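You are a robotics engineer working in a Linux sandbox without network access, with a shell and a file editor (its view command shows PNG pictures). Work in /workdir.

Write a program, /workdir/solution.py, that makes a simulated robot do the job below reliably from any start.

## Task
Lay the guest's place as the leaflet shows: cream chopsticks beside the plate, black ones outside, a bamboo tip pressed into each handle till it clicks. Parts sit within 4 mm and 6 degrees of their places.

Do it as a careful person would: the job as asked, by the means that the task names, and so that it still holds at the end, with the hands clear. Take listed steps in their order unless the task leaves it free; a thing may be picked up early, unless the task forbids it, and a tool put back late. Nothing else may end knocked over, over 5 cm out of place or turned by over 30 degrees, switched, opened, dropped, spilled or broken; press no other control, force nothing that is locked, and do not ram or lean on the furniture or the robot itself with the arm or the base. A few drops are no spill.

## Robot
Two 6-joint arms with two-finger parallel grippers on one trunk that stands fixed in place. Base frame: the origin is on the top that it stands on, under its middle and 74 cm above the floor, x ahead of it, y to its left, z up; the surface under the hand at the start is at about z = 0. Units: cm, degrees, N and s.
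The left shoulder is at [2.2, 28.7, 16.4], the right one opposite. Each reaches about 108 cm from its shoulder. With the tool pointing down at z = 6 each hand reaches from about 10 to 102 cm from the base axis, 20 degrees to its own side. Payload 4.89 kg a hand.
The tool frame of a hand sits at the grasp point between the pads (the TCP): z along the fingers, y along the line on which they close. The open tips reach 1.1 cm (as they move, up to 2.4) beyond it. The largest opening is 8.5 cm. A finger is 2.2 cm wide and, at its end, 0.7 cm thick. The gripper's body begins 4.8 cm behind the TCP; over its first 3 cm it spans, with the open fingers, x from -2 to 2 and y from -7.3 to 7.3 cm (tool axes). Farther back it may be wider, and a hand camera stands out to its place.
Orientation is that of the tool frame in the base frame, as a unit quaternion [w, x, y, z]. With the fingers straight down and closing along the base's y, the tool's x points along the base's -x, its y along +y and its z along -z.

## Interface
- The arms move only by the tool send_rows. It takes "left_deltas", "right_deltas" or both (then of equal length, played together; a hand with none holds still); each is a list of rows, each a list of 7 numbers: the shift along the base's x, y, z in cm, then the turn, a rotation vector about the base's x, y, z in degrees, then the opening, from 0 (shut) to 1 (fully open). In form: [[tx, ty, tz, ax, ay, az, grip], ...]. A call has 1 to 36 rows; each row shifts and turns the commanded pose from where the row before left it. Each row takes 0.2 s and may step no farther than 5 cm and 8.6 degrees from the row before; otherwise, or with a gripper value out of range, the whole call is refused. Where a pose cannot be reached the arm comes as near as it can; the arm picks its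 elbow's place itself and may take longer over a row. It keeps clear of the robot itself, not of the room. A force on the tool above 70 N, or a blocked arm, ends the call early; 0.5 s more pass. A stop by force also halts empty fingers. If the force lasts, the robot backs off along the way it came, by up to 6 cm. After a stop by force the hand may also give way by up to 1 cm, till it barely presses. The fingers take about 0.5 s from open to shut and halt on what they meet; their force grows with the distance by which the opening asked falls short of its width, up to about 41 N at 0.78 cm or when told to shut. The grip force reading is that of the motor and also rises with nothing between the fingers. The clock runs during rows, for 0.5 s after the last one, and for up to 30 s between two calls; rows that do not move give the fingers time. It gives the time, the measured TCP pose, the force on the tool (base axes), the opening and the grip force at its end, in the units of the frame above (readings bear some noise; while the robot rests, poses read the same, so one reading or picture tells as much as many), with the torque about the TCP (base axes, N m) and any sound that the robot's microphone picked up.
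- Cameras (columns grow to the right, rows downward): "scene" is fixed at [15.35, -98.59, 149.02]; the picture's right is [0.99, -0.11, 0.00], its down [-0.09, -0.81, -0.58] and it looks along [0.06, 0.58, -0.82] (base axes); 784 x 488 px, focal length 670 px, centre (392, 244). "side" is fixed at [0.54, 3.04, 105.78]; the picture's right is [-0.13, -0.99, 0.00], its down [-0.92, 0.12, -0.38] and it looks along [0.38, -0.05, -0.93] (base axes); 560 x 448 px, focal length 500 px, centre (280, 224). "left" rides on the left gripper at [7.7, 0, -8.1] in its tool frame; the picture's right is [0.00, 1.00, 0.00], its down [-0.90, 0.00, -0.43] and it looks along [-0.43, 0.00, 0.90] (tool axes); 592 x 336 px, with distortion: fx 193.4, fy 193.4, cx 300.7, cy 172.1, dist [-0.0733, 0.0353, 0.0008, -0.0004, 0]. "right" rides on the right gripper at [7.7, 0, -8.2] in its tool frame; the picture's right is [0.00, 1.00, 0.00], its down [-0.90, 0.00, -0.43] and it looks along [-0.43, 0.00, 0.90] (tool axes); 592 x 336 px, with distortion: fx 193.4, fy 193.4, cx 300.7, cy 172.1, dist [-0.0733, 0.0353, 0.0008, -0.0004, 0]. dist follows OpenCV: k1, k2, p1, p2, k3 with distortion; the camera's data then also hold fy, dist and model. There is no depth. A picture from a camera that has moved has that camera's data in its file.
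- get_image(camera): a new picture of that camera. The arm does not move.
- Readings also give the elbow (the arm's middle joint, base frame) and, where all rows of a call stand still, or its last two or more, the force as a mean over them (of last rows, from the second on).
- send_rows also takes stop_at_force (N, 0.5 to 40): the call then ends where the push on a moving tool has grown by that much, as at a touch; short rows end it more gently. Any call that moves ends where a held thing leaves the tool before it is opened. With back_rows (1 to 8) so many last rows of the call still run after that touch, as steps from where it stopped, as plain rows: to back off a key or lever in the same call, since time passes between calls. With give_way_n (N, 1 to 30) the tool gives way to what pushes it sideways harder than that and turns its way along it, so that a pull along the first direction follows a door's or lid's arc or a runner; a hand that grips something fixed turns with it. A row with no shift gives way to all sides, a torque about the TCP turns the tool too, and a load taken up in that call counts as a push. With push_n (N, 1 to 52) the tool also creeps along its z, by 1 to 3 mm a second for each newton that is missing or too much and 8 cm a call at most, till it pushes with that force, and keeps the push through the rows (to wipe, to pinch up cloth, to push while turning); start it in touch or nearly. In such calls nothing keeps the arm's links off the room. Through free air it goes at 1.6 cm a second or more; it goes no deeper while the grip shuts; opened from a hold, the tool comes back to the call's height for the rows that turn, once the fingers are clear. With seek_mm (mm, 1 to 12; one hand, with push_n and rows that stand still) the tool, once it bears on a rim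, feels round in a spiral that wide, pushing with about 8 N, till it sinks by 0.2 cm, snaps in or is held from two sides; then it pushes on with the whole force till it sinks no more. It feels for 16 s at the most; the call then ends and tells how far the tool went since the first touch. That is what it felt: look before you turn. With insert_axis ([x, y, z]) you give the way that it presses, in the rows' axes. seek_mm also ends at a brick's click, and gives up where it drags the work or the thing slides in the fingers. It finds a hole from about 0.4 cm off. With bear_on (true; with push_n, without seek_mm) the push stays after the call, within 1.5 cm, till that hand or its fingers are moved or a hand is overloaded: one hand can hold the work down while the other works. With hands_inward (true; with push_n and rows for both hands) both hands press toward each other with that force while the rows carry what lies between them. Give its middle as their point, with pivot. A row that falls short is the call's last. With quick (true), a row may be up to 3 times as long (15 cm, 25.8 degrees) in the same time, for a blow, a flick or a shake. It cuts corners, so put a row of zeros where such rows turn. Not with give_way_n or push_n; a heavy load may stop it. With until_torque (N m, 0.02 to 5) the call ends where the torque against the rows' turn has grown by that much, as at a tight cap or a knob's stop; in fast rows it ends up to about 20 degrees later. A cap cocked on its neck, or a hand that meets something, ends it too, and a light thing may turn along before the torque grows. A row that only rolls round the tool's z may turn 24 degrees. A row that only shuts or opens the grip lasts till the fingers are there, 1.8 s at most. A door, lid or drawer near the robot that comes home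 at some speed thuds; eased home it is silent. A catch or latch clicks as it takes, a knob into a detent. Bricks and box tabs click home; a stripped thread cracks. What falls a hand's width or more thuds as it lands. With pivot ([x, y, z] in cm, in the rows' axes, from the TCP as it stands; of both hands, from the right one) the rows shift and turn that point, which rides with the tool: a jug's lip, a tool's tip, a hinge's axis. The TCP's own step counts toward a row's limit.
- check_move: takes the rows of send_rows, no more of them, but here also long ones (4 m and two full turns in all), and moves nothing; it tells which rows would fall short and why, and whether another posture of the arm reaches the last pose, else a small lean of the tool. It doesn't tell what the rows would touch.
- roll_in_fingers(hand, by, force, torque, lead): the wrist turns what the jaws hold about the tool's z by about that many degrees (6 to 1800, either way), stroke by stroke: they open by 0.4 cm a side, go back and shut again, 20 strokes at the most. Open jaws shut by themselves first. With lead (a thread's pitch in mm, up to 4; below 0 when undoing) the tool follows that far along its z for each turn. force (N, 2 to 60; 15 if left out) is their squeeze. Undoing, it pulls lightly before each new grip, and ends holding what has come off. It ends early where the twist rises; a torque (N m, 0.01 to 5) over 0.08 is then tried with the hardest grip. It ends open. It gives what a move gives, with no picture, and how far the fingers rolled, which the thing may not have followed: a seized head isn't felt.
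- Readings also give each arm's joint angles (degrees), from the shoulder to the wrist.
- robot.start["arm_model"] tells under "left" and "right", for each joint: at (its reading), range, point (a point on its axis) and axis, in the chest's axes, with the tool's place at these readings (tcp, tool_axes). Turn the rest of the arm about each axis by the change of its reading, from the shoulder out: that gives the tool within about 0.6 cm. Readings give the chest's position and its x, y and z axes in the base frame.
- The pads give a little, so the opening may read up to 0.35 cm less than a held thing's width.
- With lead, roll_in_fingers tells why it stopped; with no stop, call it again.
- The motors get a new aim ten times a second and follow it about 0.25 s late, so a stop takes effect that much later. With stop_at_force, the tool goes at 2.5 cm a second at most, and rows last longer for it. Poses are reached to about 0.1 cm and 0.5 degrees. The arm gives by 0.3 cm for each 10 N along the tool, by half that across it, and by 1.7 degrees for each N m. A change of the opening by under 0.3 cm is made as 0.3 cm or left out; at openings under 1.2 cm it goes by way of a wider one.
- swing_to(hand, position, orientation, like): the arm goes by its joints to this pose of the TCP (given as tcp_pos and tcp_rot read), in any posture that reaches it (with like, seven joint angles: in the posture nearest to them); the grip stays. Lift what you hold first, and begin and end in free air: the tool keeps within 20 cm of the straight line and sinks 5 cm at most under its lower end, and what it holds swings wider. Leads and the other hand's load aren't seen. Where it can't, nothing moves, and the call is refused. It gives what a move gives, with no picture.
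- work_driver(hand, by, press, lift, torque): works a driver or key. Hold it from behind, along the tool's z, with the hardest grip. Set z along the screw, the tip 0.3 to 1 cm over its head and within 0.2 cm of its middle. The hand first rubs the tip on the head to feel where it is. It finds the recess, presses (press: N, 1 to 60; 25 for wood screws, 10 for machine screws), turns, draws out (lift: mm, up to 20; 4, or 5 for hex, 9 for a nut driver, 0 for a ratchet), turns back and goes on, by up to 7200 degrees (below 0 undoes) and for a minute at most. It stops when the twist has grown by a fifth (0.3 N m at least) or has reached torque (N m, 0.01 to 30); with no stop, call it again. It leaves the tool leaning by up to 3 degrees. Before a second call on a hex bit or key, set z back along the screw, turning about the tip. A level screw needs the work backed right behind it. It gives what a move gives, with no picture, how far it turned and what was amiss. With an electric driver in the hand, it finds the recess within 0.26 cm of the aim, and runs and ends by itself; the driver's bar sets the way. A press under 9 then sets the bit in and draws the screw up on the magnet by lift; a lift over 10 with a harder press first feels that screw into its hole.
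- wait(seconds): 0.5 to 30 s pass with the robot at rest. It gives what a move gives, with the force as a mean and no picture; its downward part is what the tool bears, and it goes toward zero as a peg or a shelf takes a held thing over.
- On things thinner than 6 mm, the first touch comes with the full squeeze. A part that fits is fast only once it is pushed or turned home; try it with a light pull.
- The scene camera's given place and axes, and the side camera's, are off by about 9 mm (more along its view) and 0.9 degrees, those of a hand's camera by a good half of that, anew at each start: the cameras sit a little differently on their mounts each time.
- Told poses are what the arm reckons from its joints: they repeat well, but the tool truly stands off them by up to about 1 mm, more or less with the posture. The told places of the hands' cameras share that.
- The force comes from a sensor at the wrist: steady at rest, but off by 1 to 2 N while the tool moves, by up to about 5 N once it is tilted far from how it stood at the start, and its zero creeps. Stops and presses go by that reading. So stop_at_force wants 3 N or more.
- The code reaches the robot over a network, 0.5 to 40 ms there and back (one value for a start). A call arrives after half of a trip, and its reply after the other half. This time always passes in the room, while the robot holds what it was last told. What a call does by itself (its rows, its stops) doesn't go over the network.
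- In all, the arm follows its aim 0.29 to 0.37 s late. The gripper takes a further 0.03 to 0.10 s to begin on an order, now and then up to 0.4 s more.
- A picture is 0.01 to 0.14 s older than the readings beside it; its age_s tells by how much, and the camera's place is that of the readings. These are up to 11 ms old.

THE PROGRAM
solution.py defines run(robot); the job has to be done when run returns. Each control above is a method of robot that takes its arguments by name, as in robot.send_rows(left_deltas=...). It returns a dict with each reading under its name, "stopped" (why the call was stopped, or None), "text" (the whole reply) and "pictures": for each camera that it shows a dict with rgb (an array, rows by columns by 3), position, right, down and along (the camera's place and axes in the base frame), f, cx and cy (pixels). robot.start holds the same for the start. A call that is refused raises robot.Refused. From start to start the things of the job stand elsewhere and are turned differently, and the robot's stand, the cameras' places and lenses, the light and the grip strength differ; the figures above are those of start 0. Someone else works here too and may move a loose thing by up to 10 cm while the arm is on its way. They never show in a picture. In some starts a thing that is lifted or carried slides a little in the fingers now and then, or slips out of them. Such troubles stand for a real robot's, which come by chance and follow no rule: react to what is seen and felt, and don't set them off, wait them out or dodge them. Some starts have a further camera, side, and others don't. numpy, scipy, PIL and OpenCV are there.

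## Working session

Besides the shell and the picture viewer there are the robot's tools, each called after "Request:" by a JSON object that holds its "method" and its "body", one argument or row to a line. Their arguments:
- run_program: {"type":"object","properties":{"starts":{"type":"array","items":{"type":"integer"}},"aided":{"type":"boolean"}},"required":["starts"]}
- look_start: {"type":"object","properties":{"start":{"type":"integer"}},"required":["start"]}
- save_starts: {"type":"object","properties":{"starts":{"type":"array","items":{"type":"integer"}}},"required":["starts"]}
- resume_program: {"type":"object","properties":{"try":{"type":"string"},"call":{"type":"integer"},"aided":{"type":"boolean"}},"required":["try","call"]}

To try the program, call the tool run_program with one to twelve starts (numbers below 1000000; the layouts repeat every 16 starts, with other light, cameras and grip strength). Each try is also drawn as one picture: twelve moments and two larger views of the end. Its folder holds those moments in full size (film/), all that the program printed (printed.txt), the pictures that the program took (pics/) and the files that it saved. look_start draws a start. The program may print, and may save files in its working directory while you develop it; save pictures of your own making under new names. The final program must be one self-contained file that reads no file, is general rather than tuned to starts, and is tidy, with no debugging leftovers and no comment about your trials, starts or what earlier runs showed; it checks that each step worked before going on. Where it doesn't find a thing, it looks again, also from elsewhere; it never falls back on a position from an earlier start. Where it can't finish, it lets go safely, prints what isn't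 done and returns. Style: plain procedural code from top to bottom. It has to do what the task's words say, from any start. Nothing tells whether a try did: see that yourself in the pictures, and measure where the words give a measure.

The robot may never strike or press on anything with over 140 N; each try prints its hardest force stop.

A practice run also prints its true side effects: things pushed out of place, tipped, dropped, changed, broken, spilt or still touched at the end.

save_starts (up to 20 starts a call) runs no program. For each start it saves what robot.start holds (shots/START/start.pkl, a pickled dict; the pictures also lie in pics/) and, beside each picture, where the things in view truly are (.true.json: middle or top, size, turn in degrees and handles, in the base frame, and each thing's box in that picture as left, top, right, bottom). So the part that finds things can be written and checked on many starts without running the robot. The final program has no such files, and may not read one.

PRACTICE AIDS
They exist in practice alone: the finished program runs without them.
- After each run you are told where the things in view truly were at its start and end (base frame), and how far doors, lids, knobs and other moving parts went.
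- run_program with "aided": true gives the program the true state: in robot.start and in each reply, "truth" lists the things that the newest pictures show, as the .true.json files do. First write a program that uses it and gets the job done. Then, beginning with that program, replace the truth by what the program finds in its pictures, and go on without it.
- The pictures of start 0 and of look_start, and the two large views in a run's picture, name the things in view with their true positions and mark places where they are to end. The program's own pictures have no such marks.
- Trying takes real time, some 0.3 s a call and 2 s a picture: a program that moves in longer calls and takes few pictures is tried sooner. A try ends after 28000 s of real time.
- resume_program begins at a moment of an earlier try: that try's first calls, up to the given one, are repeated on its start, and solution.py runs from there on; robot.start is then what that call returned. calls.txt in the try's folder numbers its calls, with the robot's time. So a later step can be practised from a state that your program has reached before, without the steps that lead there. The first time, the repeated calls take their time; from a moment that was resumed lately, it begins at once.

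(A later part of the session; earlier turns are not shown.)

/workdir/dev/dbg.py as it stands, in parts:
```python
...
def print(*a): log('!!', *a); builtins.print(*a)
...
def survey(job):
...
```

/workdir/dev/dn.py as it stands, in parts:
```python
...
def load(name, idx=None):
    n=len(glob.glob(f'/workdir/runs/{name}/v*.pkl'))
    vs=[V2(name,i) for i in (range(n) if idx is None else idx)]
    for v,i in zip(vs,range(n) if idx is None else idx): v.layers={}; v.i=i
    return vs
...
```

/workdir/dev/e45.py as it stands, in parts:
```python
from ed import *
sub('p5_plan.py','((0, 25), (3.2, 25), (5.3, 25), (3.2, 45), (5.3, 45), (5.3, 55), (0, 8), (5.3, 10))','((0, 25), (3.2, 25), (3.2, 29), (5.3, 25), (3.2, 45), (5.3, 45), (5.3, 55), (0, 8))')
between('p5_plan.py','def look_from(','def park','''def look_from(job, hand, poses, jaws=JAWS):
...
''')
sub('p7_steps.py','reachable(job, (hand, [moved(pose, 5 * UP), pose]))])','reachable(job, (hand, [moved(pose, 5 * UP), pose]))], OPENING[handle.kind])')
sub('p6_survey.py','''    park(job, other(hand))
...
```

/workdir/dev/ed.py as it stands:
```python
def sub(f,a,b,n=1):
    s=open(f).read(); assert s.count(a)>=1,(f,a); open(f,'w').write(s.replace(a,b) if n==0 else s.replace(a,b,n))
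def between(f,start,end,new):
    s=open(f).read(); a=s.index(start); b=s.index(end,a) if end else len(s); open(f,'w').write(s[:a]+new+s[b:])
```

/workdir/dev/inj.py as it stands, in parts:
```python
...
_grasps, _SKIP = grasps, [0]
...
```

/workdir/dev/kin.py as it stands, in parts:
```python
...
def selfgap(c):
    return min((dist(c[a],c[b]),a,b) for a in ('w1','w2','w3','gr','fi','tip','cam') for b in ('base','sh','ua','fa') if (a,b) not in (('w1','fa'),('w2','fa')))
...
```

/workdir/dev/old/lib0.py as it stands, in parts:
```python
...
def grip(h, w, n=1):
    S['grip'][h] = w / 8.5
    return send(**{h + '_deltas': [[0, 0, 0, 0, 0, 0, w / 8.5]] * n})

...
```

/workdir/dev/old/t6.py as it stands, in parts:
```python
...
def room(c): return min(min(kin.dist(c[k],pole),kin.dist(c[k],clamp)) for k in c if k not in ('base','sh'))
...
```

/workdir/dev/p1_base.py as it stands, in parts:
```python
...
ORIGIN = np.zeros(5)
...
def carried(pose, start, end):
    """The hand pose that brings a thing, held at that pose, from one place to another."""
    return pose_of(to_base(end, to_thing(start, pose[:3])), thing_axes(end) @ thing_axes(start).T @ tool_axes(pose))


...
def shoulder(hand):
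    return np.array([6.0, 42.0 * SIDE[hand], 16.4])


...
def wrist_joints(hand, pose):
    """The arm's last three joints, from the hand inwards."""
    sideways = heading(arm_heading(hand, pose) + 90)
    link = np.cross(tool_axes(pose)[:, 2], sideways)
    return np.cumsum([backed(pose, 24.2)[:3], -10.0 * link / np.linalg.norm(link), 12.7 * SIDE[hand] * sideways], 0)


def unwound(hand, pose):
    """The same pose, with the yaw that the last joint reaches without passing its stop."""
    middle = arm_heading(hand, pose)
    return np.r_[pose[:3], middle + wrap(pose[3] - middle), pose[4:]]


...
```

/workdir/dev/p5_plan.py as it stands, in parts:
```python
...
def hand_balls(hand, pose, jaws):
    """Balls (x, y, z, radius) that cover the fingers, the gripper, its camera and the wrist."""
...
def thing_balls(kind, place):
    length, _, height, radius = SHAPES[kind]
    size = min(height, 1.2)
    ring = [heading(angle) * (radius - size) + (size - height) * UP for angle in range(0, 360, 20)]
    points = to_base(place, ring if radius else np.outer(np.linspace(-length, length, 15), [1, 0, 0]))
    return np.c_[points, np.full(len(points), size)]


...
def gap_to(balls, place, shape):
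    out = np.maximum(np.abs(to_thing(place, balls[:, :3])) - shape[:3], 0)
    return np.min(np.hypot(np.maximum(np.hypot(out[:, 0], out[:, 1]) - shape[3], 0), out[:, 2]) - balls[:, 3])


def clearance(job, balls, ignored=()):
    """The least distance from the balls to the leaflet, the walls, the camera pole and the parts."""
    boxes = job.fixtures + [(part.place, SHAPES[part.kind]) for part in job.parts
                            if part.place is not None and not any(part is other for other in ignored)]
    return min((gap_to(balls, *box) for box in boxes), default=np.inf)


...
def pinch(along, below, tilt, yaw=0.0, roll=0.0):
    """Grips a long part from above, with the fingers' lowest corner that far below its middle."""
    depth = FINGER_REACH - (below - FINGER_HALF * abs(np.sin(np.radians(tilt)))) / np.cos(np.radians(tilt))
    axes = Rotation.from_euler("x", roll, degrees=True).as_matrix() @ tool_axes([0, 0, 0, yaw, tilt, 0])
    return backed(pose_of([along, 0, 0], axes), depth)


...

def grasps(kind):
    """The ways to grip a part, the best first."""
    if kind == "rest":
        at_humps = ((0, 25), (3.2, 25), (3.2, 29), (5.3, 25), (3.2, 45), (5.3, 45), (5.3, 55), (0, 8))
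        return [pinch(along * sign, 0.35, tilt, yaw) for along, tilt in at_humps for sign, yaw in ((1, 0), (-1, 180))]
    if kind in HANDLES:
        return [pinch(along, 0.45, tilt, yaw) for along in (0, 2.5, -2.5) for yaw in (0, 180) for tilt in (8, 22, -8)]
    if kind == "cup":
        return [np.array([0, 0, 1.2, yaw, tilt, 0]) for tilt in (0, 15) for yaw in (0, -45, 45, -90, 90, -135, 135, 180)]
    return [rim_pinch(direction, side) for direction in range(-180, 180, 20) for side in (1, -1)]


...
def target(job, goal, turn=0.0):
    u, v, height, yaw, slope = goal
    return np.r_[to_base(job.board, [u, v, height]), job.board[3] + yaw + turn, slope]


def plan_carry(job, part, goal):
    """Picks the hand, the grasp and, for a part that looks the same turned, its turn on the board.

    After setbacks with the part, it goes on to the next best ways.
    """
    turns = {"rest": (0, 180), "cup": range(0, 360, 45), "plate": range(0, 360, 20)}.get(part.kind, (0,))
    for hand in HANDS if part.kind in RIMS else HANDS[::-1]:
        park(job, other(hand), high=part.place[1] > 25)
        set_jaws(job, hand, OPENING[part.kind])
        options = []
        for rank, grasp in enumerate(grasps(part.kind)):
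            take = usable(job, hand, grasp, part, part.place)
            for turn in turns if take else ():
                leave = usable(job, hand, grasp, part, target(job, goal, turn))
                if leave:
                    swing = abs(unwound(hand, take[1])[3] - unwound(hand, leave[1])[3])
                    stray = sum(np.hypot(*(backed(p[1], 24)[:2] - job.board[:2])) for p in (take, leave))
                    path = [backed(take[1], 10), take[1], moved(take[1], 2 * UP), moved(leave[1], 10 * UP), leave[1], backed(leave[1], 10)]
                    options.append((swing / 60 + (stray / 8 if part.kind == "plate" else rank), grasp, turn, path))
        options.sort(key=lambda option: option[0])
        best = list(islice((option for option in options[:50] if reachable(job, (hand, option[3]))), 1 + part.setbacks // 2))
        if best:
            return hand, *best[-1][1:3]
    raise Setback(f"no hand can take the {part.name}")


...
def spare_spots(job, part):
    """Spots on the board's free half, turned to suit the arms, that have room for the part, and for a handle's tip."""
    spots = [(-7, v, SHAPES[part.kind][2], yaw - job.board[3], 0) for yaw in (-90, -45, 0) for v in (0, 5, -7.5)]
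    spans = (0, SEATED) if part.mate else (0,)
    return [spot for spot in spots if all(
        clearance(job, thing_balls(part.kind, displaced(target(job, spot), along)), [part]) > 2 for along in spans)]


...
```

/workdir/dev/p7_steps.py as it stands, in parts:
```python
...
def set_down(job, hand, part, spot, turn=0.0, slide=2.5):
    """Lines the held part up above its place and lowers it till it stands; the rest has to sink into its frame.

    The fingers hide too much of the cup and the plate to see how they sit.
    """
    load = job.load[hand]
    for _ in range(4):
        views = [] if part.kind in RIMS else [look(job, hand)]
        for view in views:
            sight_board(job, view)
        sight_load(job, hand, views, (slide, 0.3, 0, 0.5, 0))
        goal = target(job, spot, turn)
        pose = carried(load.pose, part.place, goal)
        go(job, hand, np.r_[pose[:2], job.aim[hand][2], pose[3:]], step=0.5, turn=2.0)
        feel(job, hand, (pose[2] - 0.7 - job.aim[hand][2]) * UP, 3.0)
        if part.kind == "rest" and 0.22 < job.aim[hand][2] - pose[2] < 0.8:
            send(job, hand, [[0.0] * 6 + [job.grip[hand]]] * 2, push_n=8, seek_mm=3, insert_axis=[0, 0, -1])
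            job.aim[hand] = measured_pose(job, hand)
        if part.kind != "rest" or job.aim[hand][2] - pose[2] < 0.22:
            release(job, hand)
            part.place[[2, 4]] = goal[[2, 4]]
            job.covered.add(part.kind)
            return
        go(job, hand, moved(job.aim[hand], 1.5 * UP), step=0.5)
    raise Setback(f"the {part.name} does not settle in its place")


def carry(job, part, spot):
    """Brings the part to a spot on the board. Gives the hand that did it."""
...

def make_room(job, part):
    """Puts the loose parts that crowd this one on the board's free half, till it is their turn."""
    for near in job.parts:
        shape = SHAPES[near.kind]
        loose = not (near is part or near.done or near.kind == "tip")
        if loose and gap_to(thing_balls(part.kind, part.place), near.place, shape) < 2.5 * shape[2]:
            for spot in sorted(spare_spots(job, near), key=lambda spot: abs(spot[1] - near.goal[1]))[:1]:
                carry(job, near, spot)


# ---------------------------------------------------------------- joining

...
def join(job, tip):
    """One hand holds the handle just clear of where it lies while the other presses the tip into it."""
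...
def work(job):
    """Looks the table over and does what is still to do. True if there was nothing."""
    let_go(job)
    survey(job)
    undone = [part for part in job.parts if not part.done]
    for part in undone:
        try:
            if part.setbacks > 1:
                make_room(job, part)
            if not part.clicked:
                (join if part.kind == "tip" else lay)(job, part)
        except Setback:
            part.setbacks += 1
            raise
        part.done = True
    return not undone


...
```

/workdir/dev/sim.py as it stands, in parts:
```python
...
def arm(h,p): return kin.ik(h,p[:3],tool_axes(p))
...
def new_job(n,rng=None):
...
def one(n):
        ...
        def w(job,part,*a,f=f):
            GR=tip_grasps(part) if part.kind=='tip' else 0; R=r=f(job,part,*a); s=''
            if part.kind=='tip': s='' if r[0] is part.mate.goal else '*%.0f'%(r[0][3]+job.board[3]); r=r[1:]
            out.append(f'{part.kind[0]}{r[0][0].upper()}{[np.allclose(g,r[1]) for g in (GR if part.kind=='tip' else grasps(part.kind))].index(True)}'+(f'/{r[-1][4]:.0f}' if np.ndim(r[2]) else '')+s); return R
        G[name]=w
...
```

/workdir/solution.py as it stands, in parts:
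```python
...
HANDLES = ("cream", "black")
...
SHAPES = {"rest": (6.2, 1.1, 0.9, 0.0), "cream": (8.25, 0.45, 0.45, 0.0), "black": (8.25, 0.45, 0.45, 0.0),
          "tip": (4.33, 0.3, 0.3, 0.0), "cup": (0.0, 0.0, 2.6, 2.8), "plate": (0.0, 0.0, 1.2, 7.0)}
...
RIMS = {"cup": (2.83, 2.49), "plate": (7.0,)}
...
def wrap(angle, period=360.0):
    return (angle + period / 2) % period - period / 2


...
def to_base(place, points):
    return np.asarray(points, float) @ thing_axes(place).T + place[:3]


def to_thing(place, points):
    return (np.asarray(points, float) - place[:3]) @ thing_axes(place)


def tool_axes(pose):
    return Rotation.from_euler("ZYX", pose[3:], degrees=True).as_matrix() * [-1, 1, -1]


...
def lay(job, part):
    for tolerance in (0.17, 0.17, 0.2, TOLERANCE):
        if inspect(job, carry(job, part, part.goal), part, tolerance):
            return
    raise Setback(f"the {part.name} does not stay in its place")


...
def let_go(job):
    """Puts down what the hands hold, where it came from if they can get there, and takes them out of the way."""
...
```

Request:
{"method": "run_program", "body": {
  "starts": [9],
  "aided": true
}}

```text
start 9: the program ran to its end; ended at 107 s after 270 calls; force stops 0; side effects: none; picture: runs/036_start9/film.png
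truly, at the start (base frame, cm): lacquer place board middle [32.6, 8.5, 0.7], turned -90.0 degrees; chopstick rest middle [23.6, 48.5, 1.4], turned -96.0 degrees; bone plate middle [40.2, 43.5, 1.7], turned -96.0 degrees; handleless cup middle [27.2, 37.0, 3.1], turned -96.0 degrees; cream chopstick handle middle [25.0, -16.4, 2.2], turned -93.0 degrees; cream chopstick handle middle [24.8, -21.4, 2.2], turned -93.0 degrees; black chopstick handle middle [24.5, -26.4, 2.2], turned -93.0 degrees; black chopstick handle middle [24.3, -31.4, 2.2], turned -93.0 degrees; bamboo tip middle [40.1, -17.2, 2.0], turned -93.0 degrees; bamboo tip middle [39.9, -22.2, 2.0], turned -93.0 degrees; bamboo tip middle [39.6, -27.1, 2.0], turned -93.0 degrees; bamboo tip middle [39.4, -32.2, 2.0], turned -93.0 degrees; place setting leaflet middle [59.2, 3.3, 13.3], turned -87.0 degrees; chopstick tray middle [30.6, -24.2, 1.1], turned -93.0 degrees; china tray middle [34.2, 44.1, 0.7], turned -96.0 degrees
truly, at the end (base frame, cm): lacquer place board middle [32.6, 8.5, 0.7], turned -90.0 degrees; chopstick rest middle [23.6, 48.5, 1.4], turned -96.0 degrees; bone plate middle [40.2, 43.5, 1.7], turned -96.0 degrees; handleless cup middle [27.2, 37.0, 3.1], turned -96.0 degrees; cream chopstick handle middle [25.0, -16.4, 2.2], turned -93.0 degrees; cream chopstick handle middle [24.8, -21.4, 2.2], turned -93.0 degrees; black chopstick handle middle [24.5, -26.4, 2.2], turned -93.0 degrees; black chopstick handle middle [24.3, -31.4, 2.2], turned -93.0 degrees; bamboo tip middle [40.1, -17.2, 2.0], turned -93.0 degrees; bamboo tip middle [39.9, -22.2, 2.0], turned -93.0 degrees; bamboo tip middle [39.6, -27.1, 2.0], turned -93.0 degrees; bamboo tip middle [39.4, -32.2, 2.0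], turned -93.0 degrees; red napkin middle [51.5, -78.9, 2.3], its own corners [[47.6, -76.2, 0.1], [51.3, -88.6, 0.1], [55.8, -77.3, 3.9], [54.8, -67.1, 0.4]], 18% lying open; hot pot leaflet middle [62.9, -7.0, 89.3], turned -90.0 degrees
21 46 83 [None, ('right', [-7.4, 180.0, 45.0])]
21 46 96 [('right', [-4.3, 180.0, 25.0])]
19.5 46 83 [None, None]
19.5 46 96 [None, ('right', [-6.4, 180.0, 25.0])]
21 49 83 [None, None]
21 49 96 [('right', [-4.3, 180.0, 25.0])]
19.5 49 83 [None, None]
19.5 49 96 [None, ('right', [-7.4, 180.0, 45.0])]
18.5 49 83 [None, None]
18.5 49 96 [None, None]
18.5 43 83 [None, None]
18.5 43 96 [None, ('right', [-6.4, 180.0, 25.0])]
calls {'send_rows': 28, 'check_move': 222, 'get_image': 20} real 366 cpu 29
```

```bash
cd /workdir/dev; cat > t48.py <<'E'
from sim import *
job=new_job(9); p=job.parts[0]; job.parts[9].place=None; job.parts[10].place=None
for place in ([19.5,46,1.4,83,0],[19.5,49,1.4,83,0]):
  p.place=np.array(place,float); print(place)
  for along,tilt in ((0,25),(3.2,25),(5.3,25),(3.2,45),(5.3,45),(5.3,55),(0,45),(0,8),(5.3,8)):
   for sign,yaw in ((1,0),(-1,180)):
    g=pinch(sign*along,0.35,tilt,yaw); out=[]
    for pl in (p.place,target(job,p.goal),target(job,p.goal,180)):
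        pose=carried(g,ORIGIN,pl)
        b=hand_balls('left',pose,3.2); span=np.linalg.norm(wrist_joints('left',pose)[2]-shoulder('left'))
        r=arm('left',unwound('left',pose))
        out.append(f"cl {clearance(job,b[b[:,3]>1],[p]):.1f} span {span:.0f} ik {r and (round(kin.selfgap(r[1])[0],1),kin.selfgap(r[1])[1])}")
    print(' ',along,tilt,yaw,' | '.join(out).replace('np.float64',''))
E
python3 t48.py 2>&1 | cut -c1-200
```

```text
[19.5, 46, 1.4, 83, 0]
  0 25 0 cl 1.8 span 15 ik ((-5.1), 'cam') | cl 9.1 span 53 ik ((7.2), 'cam') | cl 8.7 span 33 ik ((7.9), 'w3')
  0 25 180 cl 13.4 span 8 ik ((-3.9), 'w1') | cl 8.7 span 33 ik ((7.9), 'w3') | cl 9.1 span 53 ik ((7.2), 'cam')
  3.2 25 0 cl -1.4 span 17 ik ((-1.8), 'cam') | cl 9.2 span 55 ik ((7.4), 'cam') | cl 8.6 span 31 ik ((7.9), 'w3')
  3.2 25 180 cl 16.6 span 8 ik ((-4.7), 'w1') | cl 8.6 span 31 ik ((7.9), 'w3') | cl 9.2 span 55 ik ((7.4), 'cam')
  5.3 25 0 cl -3.5 span 19 ik ((0.3), 'cam') | cl 8.3 span 57 ik ((7.5), 'cam') | cl 8.5 span 30 ik ((7.9), 'w3')
  5.3 25 180 cl 17.7 span 8 ik ((-4.0), 'w1') | cl 8.5 span 30 ik ((7.9), 'w3') | cl 8.3 span 57 ik ((7.5), 'cam')
  3.2 45 0 cl -5.5 span 24 ik ((3.6), 'cam') | cl 6.2 span 64 ik ((5.8), 'cam') | cl 7.8 span 25 ik ((7.4), 'w3')
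  3.2 45 180 cl 16.1 span 9 ik ((-2.2), 'w1') | cl 7.8 span 25 ik ((7.4), 'w3') | cl 6.2 span 64 ik ((5.8), 'cam')
  5.3 45 0 cl -5.5 span 26 ik ((5.7), 'cam') | cl 5.0 span 66 ik ((5.9), 'cam') | cl 7.7 span 24 ik ((7.4), 'w3')
  5.3 45 180 cl 14.3 span 12 ik ((0.4), 'w1') | cl 7.7 span 24 ik ((7.4), 'w3') | cl 5.0 span 66 ik ((5.9), 'cam')
  5.3 55 0 cl -5.5 span 29 ik ((8.4), 'w3') | cl 3.2 span 70 ik ((5.5), 'cam') | cl 7.1 span 22 ik ((7.2), 'w3')
  5.3 55 180 cl 10.1 span 15 ik ((1.5), 'cam') | cl 7.1 span 22 ik ((7.2), 'w3') | cl 3.2 span 70 ik ((5.5), 'cam')
  0 45 0 cl -5.5 span 21 ik ((0.4), 'cam') | cl 8.0 span 61 ik ((5.5), 'cam') | cl 7.9 span 27 ik ((7.4), 'w3')
  0 45 180 cl 18.1 span 6 ik ((-6.3), 'w1') | cl 7.9 span 27 ik ((7.4), 'w3') | cl 8.0 span 61 ik ((5.5), 'cam')
  0 8 0 cl 9.3 span 13 ik ((-6.1), 'cam') | cl 9.2 span 46 ik ((8.3), 'w3') | cl 9.1 span 39 ik ((8.3), 'w3')
  0 8 180 cl 9.3 span 14 ik None | cl 9.1 span 39 ik ((8.3), 'w3') | cl 9.2 span 46 ik ((8.3), 'w3')
  5.3 8 0 cl 4.1 span 13 ik ((-3.5), 'cam') | cl 9.4 span 50 ik ((8.3), 'w3') | cl 8.8 span 36 ik ((8.3), 'w3')
  5.3 8 180 cl 14.5 span 14 ik None | cl 8.8 span 36 ik ((8.3), 'w3') | cl 9.4 span 50 ik ((8.3), 'w3')
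[19.5, 49, 1.4, 83, 0]
  0 25 0 cl -1.2 span 17 ik ((-2.3), 'cam') | cl 9.1 span 53 ik ((7.2), 'cam') | cl 8.7 span 33 ik ((7.9), 'w3')
  0 25 180 cl 10.4 span 10 ik None | cl 8.7 span 33 ik ((7.9), 'w3') | cl 9.1 span 53 ik ((7.2), 'cam')
  3.2 25 0 cl -4.4 span 19 ik ((1.0), 'cam') | cl 9.2 span 55 ik ((7.4), 'cam') | cl 8.6 span 31 ik ((7.9), 'w3')
  3.2 25 180 cl 13.6 span 8 ik ((-3.5), 'gr') | cl 8.6 span 31 ik ((7.9), 'w3') | cl 9.2 span 55 ik ((7.4), 'cam')
  5.3 25 0 cl -5.5 span 21 ik ((3.1), 'cam') | cl 8.3 span 57 ik ((7.5), 'cam') | cl 8.5 span 30 ik ((7.9), 'w3')
  5.3 25 180 cl 15.6 span 8 ik ((-4.4), 'w1') | cl 8.5 span 30 ik ((7.9), 'w3') | cl 8.3 span 57 ik ((7.5), 'cam')
  3.2 45 0 cl -5.5 span 26 ik ((6.4), 'cam') | cl 6.2 span 64 ik ((5.8), 'cam') | cl 7.8 span 25 ik ((7.4), 'w3')
  3.2 45 180 cl 18.2 span 6 ik ((-6.3), 'w1') | cl 7.8 span 25 ik ((7.4), 'w3') | cl 6.2 span 64 ik ((5.8), 'cam')
  5.3 45 0 cl -5.5 span 28 ik ((8.4), 'w3') | cl 5.0 span 66 ik ((5.9), 'cam') | cl 7.7 span 24 ik ((7.4), 'w3')
  5.3 45 180 cl 16.8 span 8 ik ((-3.5), 'w1') | cl 7.7 span 24 ik ((7.4), 'w3') | cl 5.0 span 66 ik ((5.9), 'cam')
  5.3 55 0 cl -5.5 span 32 ik ((8.4), 'w3') | cl 3.2 span 70 ik ((5.5), 'cam') | cl 7.1 span 22 ik ((7.2), 'w3')
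  5.3 55 180 cl 12.7 span 11 ik ((0.1), 'w1') | cl 7.1 span 22 ik ((7.2), 'w3') | cl 3.2 span 70 ik ((5.5), 'cam')
  0 45 0 cl -5.5 span 23 ik ((3.2), 'cam') | cl 8.0 span 61 ik ((5.5), 'cam') | cl 7.9 span 27 ik ((7.4), 'w3')
  0 45 180 cl 15.7 span 2 ik None | cl 7.9 span 27 ik ((7.4), 'w3') | cl 8.0 span 61 ik ((5.5), 'cam')
  0 8 0 cl 6.3 span 13 ik ((-5.8), 'cam') | cl 9.2 span 46 ik ((8.3), 'w3') | cl 9.1 span 39 ik ((8.3), 'w3')
  0 8 180 cl 6.3 span 13 ik ((-7.1), 'gr') | cl 9.1 span 39 ik ((8.3), 'w3') | cl 9.2 span 46 ik ((8.3), 'w3')
  5.3 8 0 cl 1.1 span 14 ik ((-0.9), 'cam') | cl 9.4 span 50 ik ((8.3), 'w3') | cl 8.8 span 36 ik ((8.3), 'w3')
  5.3 8 180 cl 11.5 span 14 ik None | cl 8.8 span 36 ik ((8.3), 'w3') | cl 9.4 span 50 ik ((8.3), 'w3')
```

```bash
cd /workdir/dev; cat > e49.py <<'E'
from ed import *
between('p5_plan.py','def grasps(kind):','    if kind in HANDLES:\n        return [pinch(along, 0.45','''def grasps(kind, exact):
    """The ways to grip a part, the best first. A rest that need not be set down exactly may also be gripped askew."""
    if kind == "rest":
        square = [(0, 25, 0), (3.2, 25, 0), (3.2, 45, 0), (0, 8, 0)]
        askew = [(along, 25, roll * side) for roll in (10, 18) for along in (0, 3.2) for side in (1, -1)]
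        return [pinch(along * sign, 0.35 - abs(roll) / 80, tilt, yaw, roll)
                for along, tilt, roll in square + askew * (not exact) for sign, yaw in ((1, 0), (-1, 180))]
''')
sub('p5_plan.py','enumerate(grasps(part.kind))','enumerate(grasps(part.kind, goal is part.goal))')
between('p7_steps.py','def make_room','# ---------------------------------------------------------------- joining','''def put_aside(job, part):
    """Puts the part on the board's free half, if there is room."""
    for spot in sorted(spare_spots(job, part), key=lambda spot: abs(spot[1] - part.goal[1]))[:1]:
        carry(job, part, spot)


def make_room(job, part):
    """After setbacks with a part, puts aside the loose parts that crowd it, and fetches the rest to where it is easy to grip."""
    for near in job.parts if part.setbacks > 1 else ():
        shape = SHAPES[near.kind]
        loose = not (near is part or near.done or near.kind == "tip")
        if loose and gap_to(thing_balls(part.kind, part.place), near.place, shape) < 2.5 * shape[2]:
            put_aside(job, near)
    if part.kind == "rest" and np.hypot(*(part.place - job.board)[:2]) > 20:
        put_aside(job, part)


''')
sub('p7_steps.py','''            if part.setbacks > 1:
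                make_room''','''            if part.setbacks:
                make_room''')
sub('p7_steps.py','''    load = job.load[hand]
    for _ in range(4):
        views = [] if part.kind in RIMS''','''    load, framed = job.load[hand], part.kind == "rest" and spot is part.goal
    for _ in range(4):
        views = [] if part.kind in RIMS''')
sub('p7_steps.py','if part.kind == "rest" and 0.22 <','if framed and 0.22 <')
sub('p7_steps.py','if part.kind != "rest" or job.aim','if not framed or job.aim')
sub('sim.py',"else grasps(part.kind))","else grasps(part.kind,False))")
sub('inj.py','''def grasps(kind):
    g = _grasps(kind)''','''def grasps(kind, exact):
    g = _grasps(kind, exact)''')
E
python3 e49.py
cat > x47.py <<'E'

def work(job):
    survey(job)
    rest, cup, plate = job.parts[0], job.parts[9], job.parts[10]
    cup_rel, plate_rel = to_thing(rest.place, cup.place[:3]), to_thing(rest.place, plate.place[:3])
    flip = 1 if wrap(rest.place[3]) > 0 else -1
    for x, y in ((21, 46), (19.5, 46), (21, 49), (19.5, 49), (18.5, 49), (18.5, 43)):
        for yaw in (83, 96):
            rest.place = np.array([x, y, 1.4, yaw + 90 - 90 * flip, 0.0])
            plate.place[:3] = to_base(rest.place, plate_rel); out = []
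            for away in (0, 1):
                cup.place[:3] = target(job, (-7, 5, 2.6, 0, 0))[:3] if away else to_base(rest.place, cup_rel)
                try:
                    h, g, turn = plan_carry(job, rest, sorted(spare_spots(job, rest), key=lambda spot: abs(spot[1] - rest.goal[1]))[0]); out.append((h, np.round(g[[0, 3, 4, 5]], 1).tolist())); break
                except Setback: out.append(None)
            print(x, y, yaw, out)
    raise Stop
STOP_AFTER_SURVEY = False
def _verdict(job): pass
E
cat p[0-9]_*.py dbg.py x47.py > ../solution.py
```

```text
(no output)
```

Request:
{"method": "run_program", "body": {
  "starts": [9],
  "aided": true
}}

```text
start 9: the program ran to its end; ended at 112 s after 284 calls; force stops 0; side effects: none; picture: runs/037_start9/film.png
truly, at the start (base frame, cm): lacquer place board middle [32.6, 8.5, 0.7], turned -90.0 degrees; chopstick rest middle [23.6, 48.5, 1.4], turned -96.0 degrees; bone plate middle [40.2, 43.5, 1.7], turned -96.0 degrees; handleless cup middle [27.2, 37.0, 3.1], turned -96.0 degrees; cream chopstick handle middle [25.0, -16.4, 2.2], turned -93.0 degrees; cream chopstick handle middle [24.8, -21.4, 2.2], turned -93.0 degrees; black chopstick handle middle [24.5, -26.4, 2.2], turned -93.0 degrees; black chopstick handle middle [24.3, -31.4, 2.2], turned -93.0 degrees; bamboo tip middle [40.1, -17.2, 2.0], turned -93.0 degrees; bamboo tip middle [39.9, -22.2, 2.0], turned -93.0 degrees; bamboo tip middle [39.6, -27.1, 2.0], turned -93.0 degrees; bamboo tip middle [39.4, -32.2, 2.0], turned -93.0 degrees; place setting leaflet middle [59.2, 3.3, 13.3], turned -87.0 degrees; chopstick tray middle [30.6, -24.2, 1.1], turned -93.0 degrees; china tray middle [34.2, 44.1, 0.7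], turned -96.0 degrees
truly, at the end (base frame, cm): lacquer place board middle [32.6, 8.5, 0.7], turned -90.0 degrees; chopstick rest middle [23.6, 48.5, 1.4], turned -96.0 degrees; bone plate middle [40.2, 43.5, 1.7], turned -96.0 degrees; handleless cup middle [27.2, 37.0, 3.1], turned -96.0 degrees; cream chopstick handle middle [25.0, -16.4, 2.2], turned -93.0 degrees; cream chopstick handle middle [24.8, -21.4, 2.2], turned -93.0 degrees; black chopstick handle middle [24.5, -26.4, 2.2], turned -93.0 degrees; black chopstick handle middle [24.3, -31.4, 2.2], turned -93.0 degrees; bamboo tip middle [40.1, -17.2, 2.0], turned -93.0 degrees; bamboo tip middle [39.9, -22.2, 2.0], turned -93.0 degrees; bamboo tip middle [39.6, -27.1, 2.0], turned -93.0 degrees; bamboo tip middle [39.4, -32.2, 2.0], turned -93.0 degrees; red napkin middle [51.5, -78.9, 2.3], its own corners [[47.6, -76.2, 0.1], [51.3, -88.6, 0.1], [55.8, -77.3, 3.9], [54.8, -67.1, 0.4]], 18% lying open; hot pot leaflet middle [62.9, -7.0, 89.3], turned -90.0 degrees
21 46 83 [('right', [-1.1, 175.4, 24.6, -11.0])]
21 46 96 [('right', [-4.3, 180.0, 25.0, 0.0])]
19.5 46 83 [None, ('right', [-4.4, 171.8, 23.7, -19.7])]
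19.5 46 96 [('right', [-4.3, 175.4, 24.6, -11.0])]
21 49 83 [('right', [-1.1, 175.4, 24.6, -11.0])]
21 49 96 [('right', [-1.1, 175.4, 24.6, -11.0])]
19.5 49 83 [('right', [-1.2, 171.8, 23.7, -19.7])]
19.5 49 96 [('right', [-1.2, 171.8, 23.7, -19.7])]
18.5 49 83 [None, None]
18.5 49 96 [('right', [-1.2, 171.8, 23.7, -19.7])]
18.5 43 83 [None, ('right', [-4.4, 171.8, 23.7, -19.7])]
18.5 43 96 [('right', [-4.3, 175.4, 24.6, -11.0])]
calls {'send_rows': 28, 'check_move': 236, 'get_image': 20} real 397 cpu 33
```

```bash
cd /workdir/dev; cat > x50.py <<'E'

_grasps = grasps
def grasps(kind, exact):
    if kind != 'rest' or exact: return _grasps(kind, exact)
    y = _JOB[0].parts[0].place[1]
    along, roll = (0, 18) if y > 46 else (3.2, 18) if y > 43 else (3.2, 10) if y > 38 else (0, 10)
    gs = [pinch(along * sign, 0.35 - roll / 80, 25, yaw, roll * side) for side in (1, -1) for sign, yaw in ((1, 0), (-1, 180))]
    print('forced', along, roll)
    return [g for g in gs if -tool_axes(carried(g, ORIGIN, _JOB[0].parts[0].place))[0, 2] > 0]
def work(job):
    let_go(job); survey(job)
    rest = job.parts[0]; rest.setbacks = 1
    make_room(job, rest); lay(job, rest); let_go(job)
    raise Stop
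E
cat p[0-9]_*.py dbg.py x50.py > ../solution.py
```

```text
(no output)
```

Request:
{"method": "run_program", "body": {
  "starts": [9,12,13,5],
  "aided": true
}}

```text
start 9: the program ran to its end; ended at 175 s after 112 calls; force stops 0; side effects: none; picture: runs/038_start9/film.png
truly, at the start (base frame, cm): lacquer place board middle [32.6, 8.5, 0.7], turned -90.0 degrees; chopstick rest middle [23.6, 48.5, 1.4], turned -96.0 degrees; bone plate middle [40.2, 43.5, 1.7], turned -96.0 degrees; handleless cup middle [27.2, 37.0, 3.1], turned -96.0 degrees; cream chopstick handle middle [25.0, -16.4, 2.2], turned -93.0 degrees; cream chopstick handle middle [24.8, -21.4, 2.2], turned -93.0 degrees; black chopstick handle middle [24.5, -26.4, 2.2], turned -93.0 degrees; black chopstick handle middle [24.3, -31.4, 2.2], turned -93.0 degrees; bamboo tip middle [40.1, -17.2, 2.0], turned -93.0 degrees; bamboo tip middle [39.9, -22.2, 2.0], turned -93.0 degrees; bamboo tip middle [39.6, -27.1, 2.0], turned -93.0 degrees; bamboo tip middle [39.4, -32.2, 2.0], turned -93.0 degrees; place setting leaflet middle [59.2, 3.3, 13.3], turned -87.0 degrees; chopstick tray middle [30.6, -24.2, 1.1], turned -93.0 degrees; china tray middle [34.2, 44.1, 0.7], turned -96.0 degrees
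truly, at the end (base frame, cm): lacquer place board middle [32.6, 8.5, 0.7], turned -90.0 degrees; chopstick rest middle [38.2, 0.3, 1.9], turned -90.0 degrees; bone plate middle [40.2, 43.5, 1.7], turned -96.0 degrees; handleless cup middle [27.2, 37.0, 3.1], turned -96.0 degrees; cream chopstick handle middle [25.0, -16.4, 2.2], turned -93.0 degrees; cream chopstick handle middle [24.8, -21.4, 2.2], turned -93.0 degrees; black chopstick handle middle [24.5, -26.4, 2.2], turned -93.0 degrees; black chopstick handle middle [24.3, -31.4, 2.2], turned -93.0 degrees; bamboo tip middle [40.1, -17.2, 2.0], turned -93.0 degrees; bamboo tip middle [39.9, -22.2, 2.0], turned -93.0 degrees; bamboo tip middle [39.6, -27.1, 2.0], turned -93.0 degrees; bamboo tip middle [39.4, -32.2, 2.0], turned -93.0 degrees; china tray middle [34.2, 44.1, 0.7], turned -96.0 degrees; red napkin middle [51.5, -78.9, 2.3], its own corners [[47.6, -76.2, 0.1], [51.3, -88.6, 0.1], [55.8, -77.3, 3.9], [54.8, -67.1, 0.4]], 18% lying open
forced 0 18
errors [ 0.15 21.88 19.37 25.49 22.97 22.04 19.45 15.67 13.09 24.82 29.91]
calls {'send_rows': 52, 'check_move': 34, 'get_image': 26} real 366 cpu 36

start 12: the program ran to its end; ended at 243 s after 158 calls; force stops 0; side effects: none; picture: runs/038_start12/film.png
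truly, at the start (base frame, cm): lacquer place board middle [32.2, 3.3, 0.7], turned -90.0 degrees; chopstick rest middle [19.8, 43.7, 1.4], turned -91.0 degrees; bone plate middle [36.8, 40.2, 1.7], turned -91.0 degrees; handleless cup middle [24.4, 32.6, 3.1], turned -91.0 degrees; cream chopstick handle middle [24.5, -22.0, 2.2], turned -88.0 degrees; cream chopstick handle middle [24.7, -27.0, 2.2], turned -88.0 degrees; black chopstick handle middle [24.9, -32.0, 2.2], turned -88.0 degrees; black chopstick handle middle [25.0, -37.0, 2.2], turned -88.0 degrees; bamboo tip middle [39.6, -21.6, 2.0], turned -88.0 degrees; bamboo tip middle [39.8, -26.6, 2.0], turned -88.0 degrees; bamboo tip middle [39.9, -31.5, 2.0], turned -88.0 degrees; bamboo tip middle [40.1, -36.6, 2.0], turned -88.0 degrees; place setting leaflet middle [59.0, -2.0, 13.3], turned -87.0 degrees
truly, at the end (base frame, cm): lacquer place board middle [32.1, 3.3, 0.7], turned -90.0 degrees; chopstick rest middle [37.5, -5.0, 1.9], turned -90.0 degrees; bone plate middle [36.8, 40.2, 1.7], turned -91.0 degrees; handleless cup middle [24.4, 32.6, 3.1], turned -91.0 degrees; cream chopstick handle middle [24.5, -22.0, 2.2], turned -88.0 degrees; cream chopstick handle middle [24.7, -27.0, 2.2], turned -88.0 degrees; black chopstick handle middle [24.9, -32.0, 2.2], turned -88.0 degrees; black chopstick handle middle [25.0, -37.0, 2.2], turned -88.0 degrees; bamboo tip middle [39.6, -21.6, 2.0], turned -88.0 degrees; bamboo tip middle [39.8, -26.6, 2.0], turned -88.0 degrees; bamboo tip middle [39.9, -31.5, 2.0], turned -88.0 degrees; bamboo tip middle [40.1, -36.6, 2.0], turned -88.0 degrees; china tray middle [30.8, 40.3, 0.7], turned -91.0 degrees; red napkin middle [51.5, -83.9, 2.3],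 its own corners [[47.6, -81.2, 0.1], [51.3, -93.6, 0.1], [55.8, -82.3, 3.9], [54.8, -72.1, 0.4]], 18% lying open; chopstick tray middle [30.7, -29.4, 1.1], turned -88.0 degrees
forced 3.2 18
forced 3.2 18
Setback: no hand can take the chopstick rest.
forced 3.2 18
errors [ 0.07 22.27 19.76 25.69 23.14 21.21 18.61 14.83 12.25 26.84 30.6 ]
calls {'send_rows': 72, 'check_move': 49, 'get_image': 37} real 508 cpu 41

start 13: the program ran to its end; ended at 175 s after 112 calls; force stops 0; side effects: none; picture: runs/038_start13/film.png
truly, at the start (base frame, cm): lacquer place board middle [32.6, 3.5, 0.7], turned -90.0 degrees; chopstick rest middle [19.5, 38.9, 1.4], turned -89.0 degrees; bone plate middle [36.6, 36.1, 1.7], turned -89.0 degrees; handleless cup middle [24.6, 28.0, 3.1], turned -89.0 degrees; cream chopstick handle middle [27.1, -21.0, 2.2], turned -90.0 degrees; cream chopstick handle middle [27.1, -26.0, 2.2], turned -90.0 degrees; black chopstick handle middle [27.1, -31.0, 2.2], turned -90.0 degrees; black chopstick handle middle [27.1, -36.0, 2.2], turned -90.0 degrees; bamboo tip middle [42.3, -21.0, 2.0], turned -90.0 degrees; bamboo tip middle [42.3, -26.0, 2.0], turned -90.0 degrees; bamboo tip middle [42.3, -31.0, 2.0], turned -90.0 degrees; bamboo tip middle [42.3, -36.0, 2.0], turned -90.0 degrees; place setting leaflet middle [59.5, 4.3, 13.3], turned -90.0 degrees; chopstick tray middle [33.1, -28.5, 1.1], turned -90.0 degrees; china tray middle [30.6, 36.0, 0.7], turned -89.0 degrees
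truly, at the end (base frame, cm): lacquer place board middle [32.6, 3.5, 0.7], turned -90.0 degrees; chopstick rest middle [38.1, -4.7, 1.9], turned -90.0 degrees; bone plate middle [36.6, 36.1, 1.7], turned -89.0 degrees; handleless cup middle [24.6, 28.0, 3.1], turned -89.0 degrees; cream chopstick handle middle [27.1, -21.0, 2.2], turned -90.0 degrees; cream chopstick handle middle [27.1, -26.0, 2.2], turned -90.0 degrees; black chopstick handle middle [27.1, -31.0, 2.2], turned -90.0 degrees; black chopstick handle middle [27.1, -36.0, 2.2], turned -90.0 degrees; bamboo tip middle [42.3, -21.0, 2.0], turned -90.0 degrees; bamboo tip middle [42.3, -26.0, 2.0], turned -90.0 degrees; bamboo tip middle [42.3, -31.0, 2.0], turned -90.0 degrees; bamboo tip middle [42.3, -36.0, 2.0], turned -90.0 degrees; china tray middle [30.6, 36.0, 0.7], turned -89.0 degrees; red napkin middle [51.5, -83.9, 2.3], its own corners [[47.6, -81.2, 0.1], [51.3, -93.6, 0.1], [55.8, -82.3, 3.9], [54.8, -72.1, 0.4]], 18% lying open; chopstick tray middle [33.1, -28.5, 1.1], turned -90.0 degrees
forced 3.2 10
errors [ 0.03 21.06 18.5  24.62 22.05 20.83 18.23 14.44 11.85 23.29 26.35]
calls {'send_rows': 52, 'check_move': 34, 'get_image': 26} real 368 cpu 36

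start 5: the program ran to its end; ended at 219 s after 133 calls; force stops 0; side effects: none; picture: runs/038_start5/film.png
truly, at the start (base frame, cm): lacquer place board middle [33.0, 2.5, 0.7], turned -91.0 degrees; chopstick rest middle [20.5, 37.2, 1.4], turned -87.0 degrees; bone plate middle [37.6, 34.9, 1.7], turned -87.0 degrees; handleless cup middle [25.9, 26.5, 3.1], turned -87.0 degrees; cream chopstick handle middle [27.2, -21.0, 2.2], turned -90.0 degrees; cream chopstick handle middle [27.2, -26.0, 2.2], turned -90.0 degrees; black chopstick handle middle [27.2, -31.0, 2.2], turned -90.0 degrees; black chopstick handle middle [27.2, -36.0, 2.2], turned -90.0 degrees; bamboo tip middle [42.3, -21.0, 2.0], turned -90.0 degrees; bamboo tip middle [42.3, -26.0, 2.0], turned -90.0 degrees; bamboo tip middle [42.3, -30.9, 2.0], turned -90.0 degrees; bamboo tip middle [42.3, -36.0, 2.0], turned -90.0 degrees; place setting leaflet middle [61.0, 1.5, 13.3], turned -90.0 degrees; chopstick tray middle [33.1, -28.5, 1.1], turned -90.0 degrees; china tray middle [31.6, 34.6, 0.7], turned -87.0 degrees
truly, at the end (base frame, cm): lacquer place board middle [33.0, 2.6, 0.7], turned -91.0 degrees; chopstick rest middle [38.5, -5.7, 1.9], turned -90.0 degrees; bone plate middle [37.6, 34.9, 1.7], turned -87.0 degrees; handleless cup middle [25.9, 26.5, 3.1], turned -87.0 degrees; cream chopstick handle middle [27.2, -21.0, 2.2], turned -90.0 degrees; cream chopstick handle middle [27.2, -26.0, 2.2], turned -90.0 degrees; black chopstick handle middle [27.2, -31.0, 2.2], turned -90.0 degrees; black chopstick handle middle [27.2, -36.0, 2.2], turned -90.0 degrees; bamboo tip middle [42.3, -21.0, 2.0], turned -90.0 degrees; bamboo tip middle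 [42.3, -26.0, 2.0], turned -90.0 degrees; bamboo tip middle [42.3, -30.9, 2.0], turned -90.0 degrees; bamboo tip middle [42.3, -36.0, 2.0], turned -90.0 degrees; china tray middle [31.6, 34.6, 0.7], turned -87.0 degrees; red napkin middle [51.5, -83.8, 2.3], its own corners [[47.6, -81.2, 0.1], [51.3, -93.6, 0.1], [55.9, -82.3, 3.9], [54.9, -72.1, 0.4]], 18% lying open; chopstick tray middle [33.1, -28.5, 1.1], turned -90.0 degrees
forced 0 10
errors [ 0.13 20.24 17.68 23.78 21.21 19.82 17.22 13.43 10.84 22.36 26.2 ]
calls {'send_rows': 60, 'check_move': 41, 'get_image': 32} real 469 cpu 45
```

```bash
cd /workdir/dev; for s in 9 12 5; do echo "## $s"; awk '/== make_room/{p=1} p' ../runs/038_start$s/log.txt | grep -v "miss \|stock\|sweep survey\|^final\|\[v" | cut -c1-170 | sed 's/right hand would fall short//' | head -32; done
```

```text
## 9
== make_room chopstick rest [23.5  48.39  1.4  83.92  0.  ] t 75.4
!! forced 0 18
   plan ('right', array([ -1.19,  -0.79,   2.42, 171.8 ,  23.7 , -19.72]), 180)
     sight rest moved [ 0.03 -0.18  0.    0.03  0.  ] err [ 0.09  0.09  0.   -0.05  0.  ] clar [1.39]
     feel right ['take'] asked 4.02 went 3.93 aside [0.11 0.12 0.03] False [0.  0.  0.2]
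     sight rest moved [-0.03 -0.34 -0.   -0.2   0.  ] err [  0.15   0.29   0.27   0.08 -15.23] clar [1.05]
  >> 133.8 right set_down carry put_aside : stopped in row 17 (right hand): touch [0.2 0.5 0.8] 2.17
     feel right ['set_down'] asked 2.69 went 1.41 aside [-0.04 -0.03 -0.  ] True [0.2 0.5 0.8]
== lay chopstick rest [37.6  15.53  1.9  90.1   0.  ] t 136.9
   unreach ['plan_carry', 'carry'] [('right', array([38.,  6., 13., 90., 25.,  0.]))] : row 4, 5 (row 4: the arm would meet the other arm; shor
   plan ('right', array([ -1.08,   0.  ,   2.32, 180.  ,  25.  ,   0.  ]), 180)
     sight rest moved [ 0.04  0.35  0.   -0.23  0.  ] err [ 0.04  0.05  0.   -0.13  0.  ] clar [1.61]
     feel right ['take'] asked 4.00 went 3.97 aside [ 0.01 -0.06 -0.03] False [ 0.1 -0.1  0.3]
     sight rest moved [-0.03  0.03 -0.    0.02  0.  ] err [ 0.09 -0.03  0.01 -0.24  0.1 ] clar [1.46]
  >> 158.7 right set_down carry lay : stopped in row 23 (right hand): touch [-0.1  0.2  0.7] 2.2
     feel right ['set_down'] asked 2.67 went 1.95 aside [ 0.03  0.04 -0.  ] True [-0.1  0.2  0.7]
     sight rest moved [ 0.06  0.03  0.   -0.01  0.  ] err [-0.01 -0.11  0.   -0.06  0.  ] clar [1.55]
     inspect chopstick rest True [-0.06  0.02] board err [ 0.02 -0.04] true [-0.01  0.15]
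!! errors [ 0.15 21.88 19.37 25.49 22.97 22.04 19.45 15.67 13.09 24.82 29.91]
!! calls {'send_rows': 52, 'check_move': 34, 'get_image': 26} real 366 cpu 36
## 12
== make_room chopstick rest [19.76 43.7   1.4  89.02  0.  ] t 74.8
!! forced 3.2 18
!! forced 3.2 18
!! Setback: no hand can take the chopstick rest.
== survey t 116.9
   board [ 32.23   3.34   1.   -90.37   0.  ] mount {'left': array([-0.36,  0.11, -0.29, -0.05, -0.15,  0.4 ]), 'right': array([-0.2 , -0.28, -0.06,  0.04,  0.43, -0.17])
== make_room chopstick rest [19.75 43.69  1.4  89.07  0.  ] t 153.8
!! forced 3.2 18
   plan ('right', array([ -4.39,  -0.79,   2.42, 171.8 ,  23.7 , -19.72]), 180)
     sight rest moved [0.02 0.09 0.   0.22 0.  ] err [-0.01 -0.13  0.    0.29  0.  ] clar [1.27]
     feel right ['take'] asked 4.03 went 4.14 aside [ 0.09  0.   -0.03] False [0.3 0.1 1.2]
     sight rest moved [-0.08 -0.35  0.   -0.71  0.  ] err [ 0.   -0.15  0.2   3.36 -8.2 ] clar [0.84]
  >> 185.1 right set_down carry put_aside : stopped in row 20 (right hand): touch [0.1 0.4 1.6] 2.23
     feel right ['set_down'] asked 2.70 went 1.68 aside [ 0.02  0.   -0.  ] True [0.1 0.4 1.6]
== lay chopstick rest [37.25 10.4   1.9  89.97  0.  ] t 188.2
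   unreach ['plan_carry', 'carry'] [('right', array([38.,  1., 13., 90., 25., -0.]))] : row 4, 5 (row 4: the arm would meet the other arm; shor
   plan ('right', array([ -1.08,   0.  ,   2.32, 180.  ,  25.  ,   0.  ]), 180)
     sight rest moved [ 0.03 -0.09  0.   -2.87  0.  ] err [-0.03 -0.07  0.    0.09  0.  ] clar [1.57]
     feel right ['take'] asked 3.98 went 3.91 aside [-0.11 -0.13 -0.06] False [ 1.3 -0.4  0.8]
     sight rest moved [ 0.    0.03 -0.   -0.11  0.  ] err [-0.12 -0.01 -0.03  0.58  0.18] clar [1.59]
  >> 209.2 right set_down carry lay : stopped in row 18 (right hand): touch [0.9 1.  1.3] 2.2
     feel right ['set_down'] asked 2.72 went 1.63 aside [-0.    0.03 -0.  ] True [0.9 1.  1.3]
  >> 226.4 right carry lay : the right tool went since the first touch: [-0.04, -0.17, -0.41] [5.  5.5 5. ] 2.2
     sight rest moved [-0.03  0.15  0.   -0.6   0.  ] err [ 0.   -0.19  0.   -0.23  0.  ] clar [1.42]
     inspect chopstick rest True [ 0.04 -0.07] board err [-0.13 -0.02] true [ 0.06 -0.02]
!! errors [ 0.07 22.27 19.76 25.69 23.14 21.21 18.61 14.83 12.25 26.84 30.6 ]
!! calls {'send_rows': 72, 'check_move': 49, 'get_image': 37} real 508 cpu 41
## 5
== make_room chopstick rest [20.45 37.17  1.4  93.11  0.  ] t 123.8
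!! forced 0 10
   plan ('right', array([ -1.14,  -0.42,   2.41, 175.37,  24.59, -11.01]), 180)
     sight rest moved [0.04 0.07 0.   0.02 0.  ] err [-0.01 -0.12  0.    0.13  0.  ] clar [1.33]
     feel right ['take'] asked 3.97 went 3.99 aside [-0.04 -0.04 -0.01] False [ 0.4 -0.5 -0.2]
     sight rest moved [-0.04 -0.07 -0.   -1.39  0.  ] err [-0.05 -0.01  0.01  0.57 -3.04] clar [1.53]
  >> 160.0 right set_down carry put_aside : stopped in row 22 (right hand): touch [0.6 0.  0.6] 2.24
     feel right ['set_down'] asked 2.69 went 1.87 aside [-0.04 -0.03 -0.  ] True [0.6 0.  0.6]
== lay chopstick rest [37.81  9.46  1.9  90.06  0.  ] t 163.2
   unreach ['plan_carry', 'carry'] [('right', array([38., -0., 13., 89., 25.,  0.]))] : row 4 (row 4: the arm would meet the other arm; short b
   plan ('right', array([ -1.08,   0.  ,   2.32, 180.  ,  25.  ,   0.  ]), 180)
     sight rest moved [ 0.06  0.06  0.   -0.75  0.  ] err [-0.02 -0.05  0.    0.31  0.  ] clar [1.6]
     feel right ['take'] asked 3.99 went 3.92 aside [ 0.03 -0.03 -0.01] False [ 0.7 -0.4 -0.1]
     sight rest moved [-0.02 -0.08 -0.   -0.07  0.  ] err [-0.08 -0.04  0.02  0.24 -0.  ] clar [1.35]
  >> 184.3 right set_down carry lay : stopped in row 18 (right hand): touch [ 0.7  0.  -0.2] 2.21
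     feel right ['set_down'] asked 2.71 went 1.61 aside [-0.05 -0.03 -0.  ] True [ 0.7  0.  -0.2]
  >> 201.6 right carry lay : the right tool went since the first touch: [0.24, 0.12, -0.49] [2.7 3.9 6.9] 2.21
     sight rest moved [-0.07  0.17  0.   -0.64  0.  ] err [ 0.03 -0.29  0.   -0.27  0.  ] clar [1.44]
     inspect chopstick rest True [ 0.04 -0.03] board err [-0.13 -0.03] true [0.03 0.13]
!! errors [ 0.13 20.24 17.68 23.78 21.21 19.82 17.22 13.43 10.84 22.36 26.2 ]
!! calls {'send_rows': 60, 'check_move': 41, 'get_image': 32} real 469 cpu 45
```

```bash
cd /workdir/dev; for d in ../runs/03[458]_*; do echo $(basename $d) $(awk '/== lay|== make_room/{exit} /sweep survey/{n++} END{print n}' $d/log.txt); done | paste - - - - - -; grep -v "miss" ../runs/038_start5/log.txt | sed -n '1,50p' | cut -c1-120 | tail -30
```

```text
034_start0 14	034_start10 14	034_start12 14	034_start14 14	034_start2 14	034_start28 14
034_start30 14	034_start4 14	035_start32 14	035_start33 14	035_start35 14	035_start37 14
035_start38 14	035_start39 14	035_start40 14	035_start41 36	035_start43 14	035_start44 14
038_start12 14	038_start13 14	038_start5 20	038_start9 14		
  [v018 right sweep survey call 65]
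  [v019 right sweep survey call 68]
  [v020 left sweep survey call 73]
  [v021 left sweep survey call 76]
  [v022 left sweep survey call 79]
  [v023 left sweep survey call 82]
  [v024 left sweep survey call 85]
  [v025 left sweep survey call 88]
   board [ 32.81   2.49   1.   -90.58   0.  ] mount {'left': array([ 0.27, -0.05,  1.07,  0.03, -0.12, -0.16]), 'right':
   stock chopstick rest [20.45 37.17  1.4  93.11  0.  ] False [ 0.03 -0.05  0.    0.11  0.  ]
   stock cream handle 1 [ 27.11 -20.92   2.2    0.03   0.  ] False [-0.09  0.08  0.    0.03  0.  ]
   stock cream handle 2 [ 27.06 -25.89   2.2   -0.03   0.  ] False [-0.14  0.11  0.   -0.03  0.  ]
   stock black handle 3 [ 27.07 -30.88   2.2   -0.02   0.  ] False [-0.13  0.12  0.   -0.02  0.  ]
   stock black handle 4 [ 27.13 -35.85   2.2   -0.34   0.  ] False [-0.07  0.15  0.   -0.34  0.  ]
   stock tip 1 [ 42.15 -20.97   2.     0.26   0.  ] False [-0.15  0.03  0.    0.26  0.  ]
   stock tip 2 [ 42.19 -25.95   2.     0.08   0.  ] False [-0.11  0.05  0.    0.08  0.  ]
   stock tip 3 [ 42.21 -30.88   2.    -0.12   0.  ] False [-0.09  0.02  0.   -0.12  0.  ]
   stock tip 4 [ 42.21 -35.96   2.     0.37   0.  ] False [-0.09  0.04  0.    0.37  0.  ]
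   stock cup [25.82 26.46  3.1  -3.6   0.  ] False [-0.08 -0.04  0.    0.  ]
   stock plate [37.59 34.87  1.7  -0.21  0.  ] False [-0.01 -0.03  0.    0.  ]
== make_room chopstick rest [20.45 37.17  1.4  93.11  0.  ] t 123.8
!! forced 0 10
   plan ('right', array([ -1.14,  -0.42,   2.41, 175.37,  24.59, -11.01]), 180)
  [v026 right take carry put_aside call 95]
     sight rest moved [0.04 0.07 0.   0.02 0.  ] err [-0.01 -0.12  0.    0.13  0.  ] clar [1.33]
     feel right ['take'] asked 3.97 went 3.99 aside [-0.04 -0.04 -0.01] False [ 0.4 -0.5 -0.2]
  [v027 right set_down carry put_aside call 102]
     sight rest moved [-0.04 -0.07 -0.   -1.39  0.  ] err [-0.05 -0.01  0.01  0.57 -3.04] clar [1.53]
  >> 160.0 right set_down carry put_aside : stopped in row 22 (right hand): touch [0.6 0.  0.6] 2.24
     feel right ['set_down'] asked 2.69 went 1.87 aside [-0.04 -0.03 -0.  ] True [0.6 0.  0.6]
```

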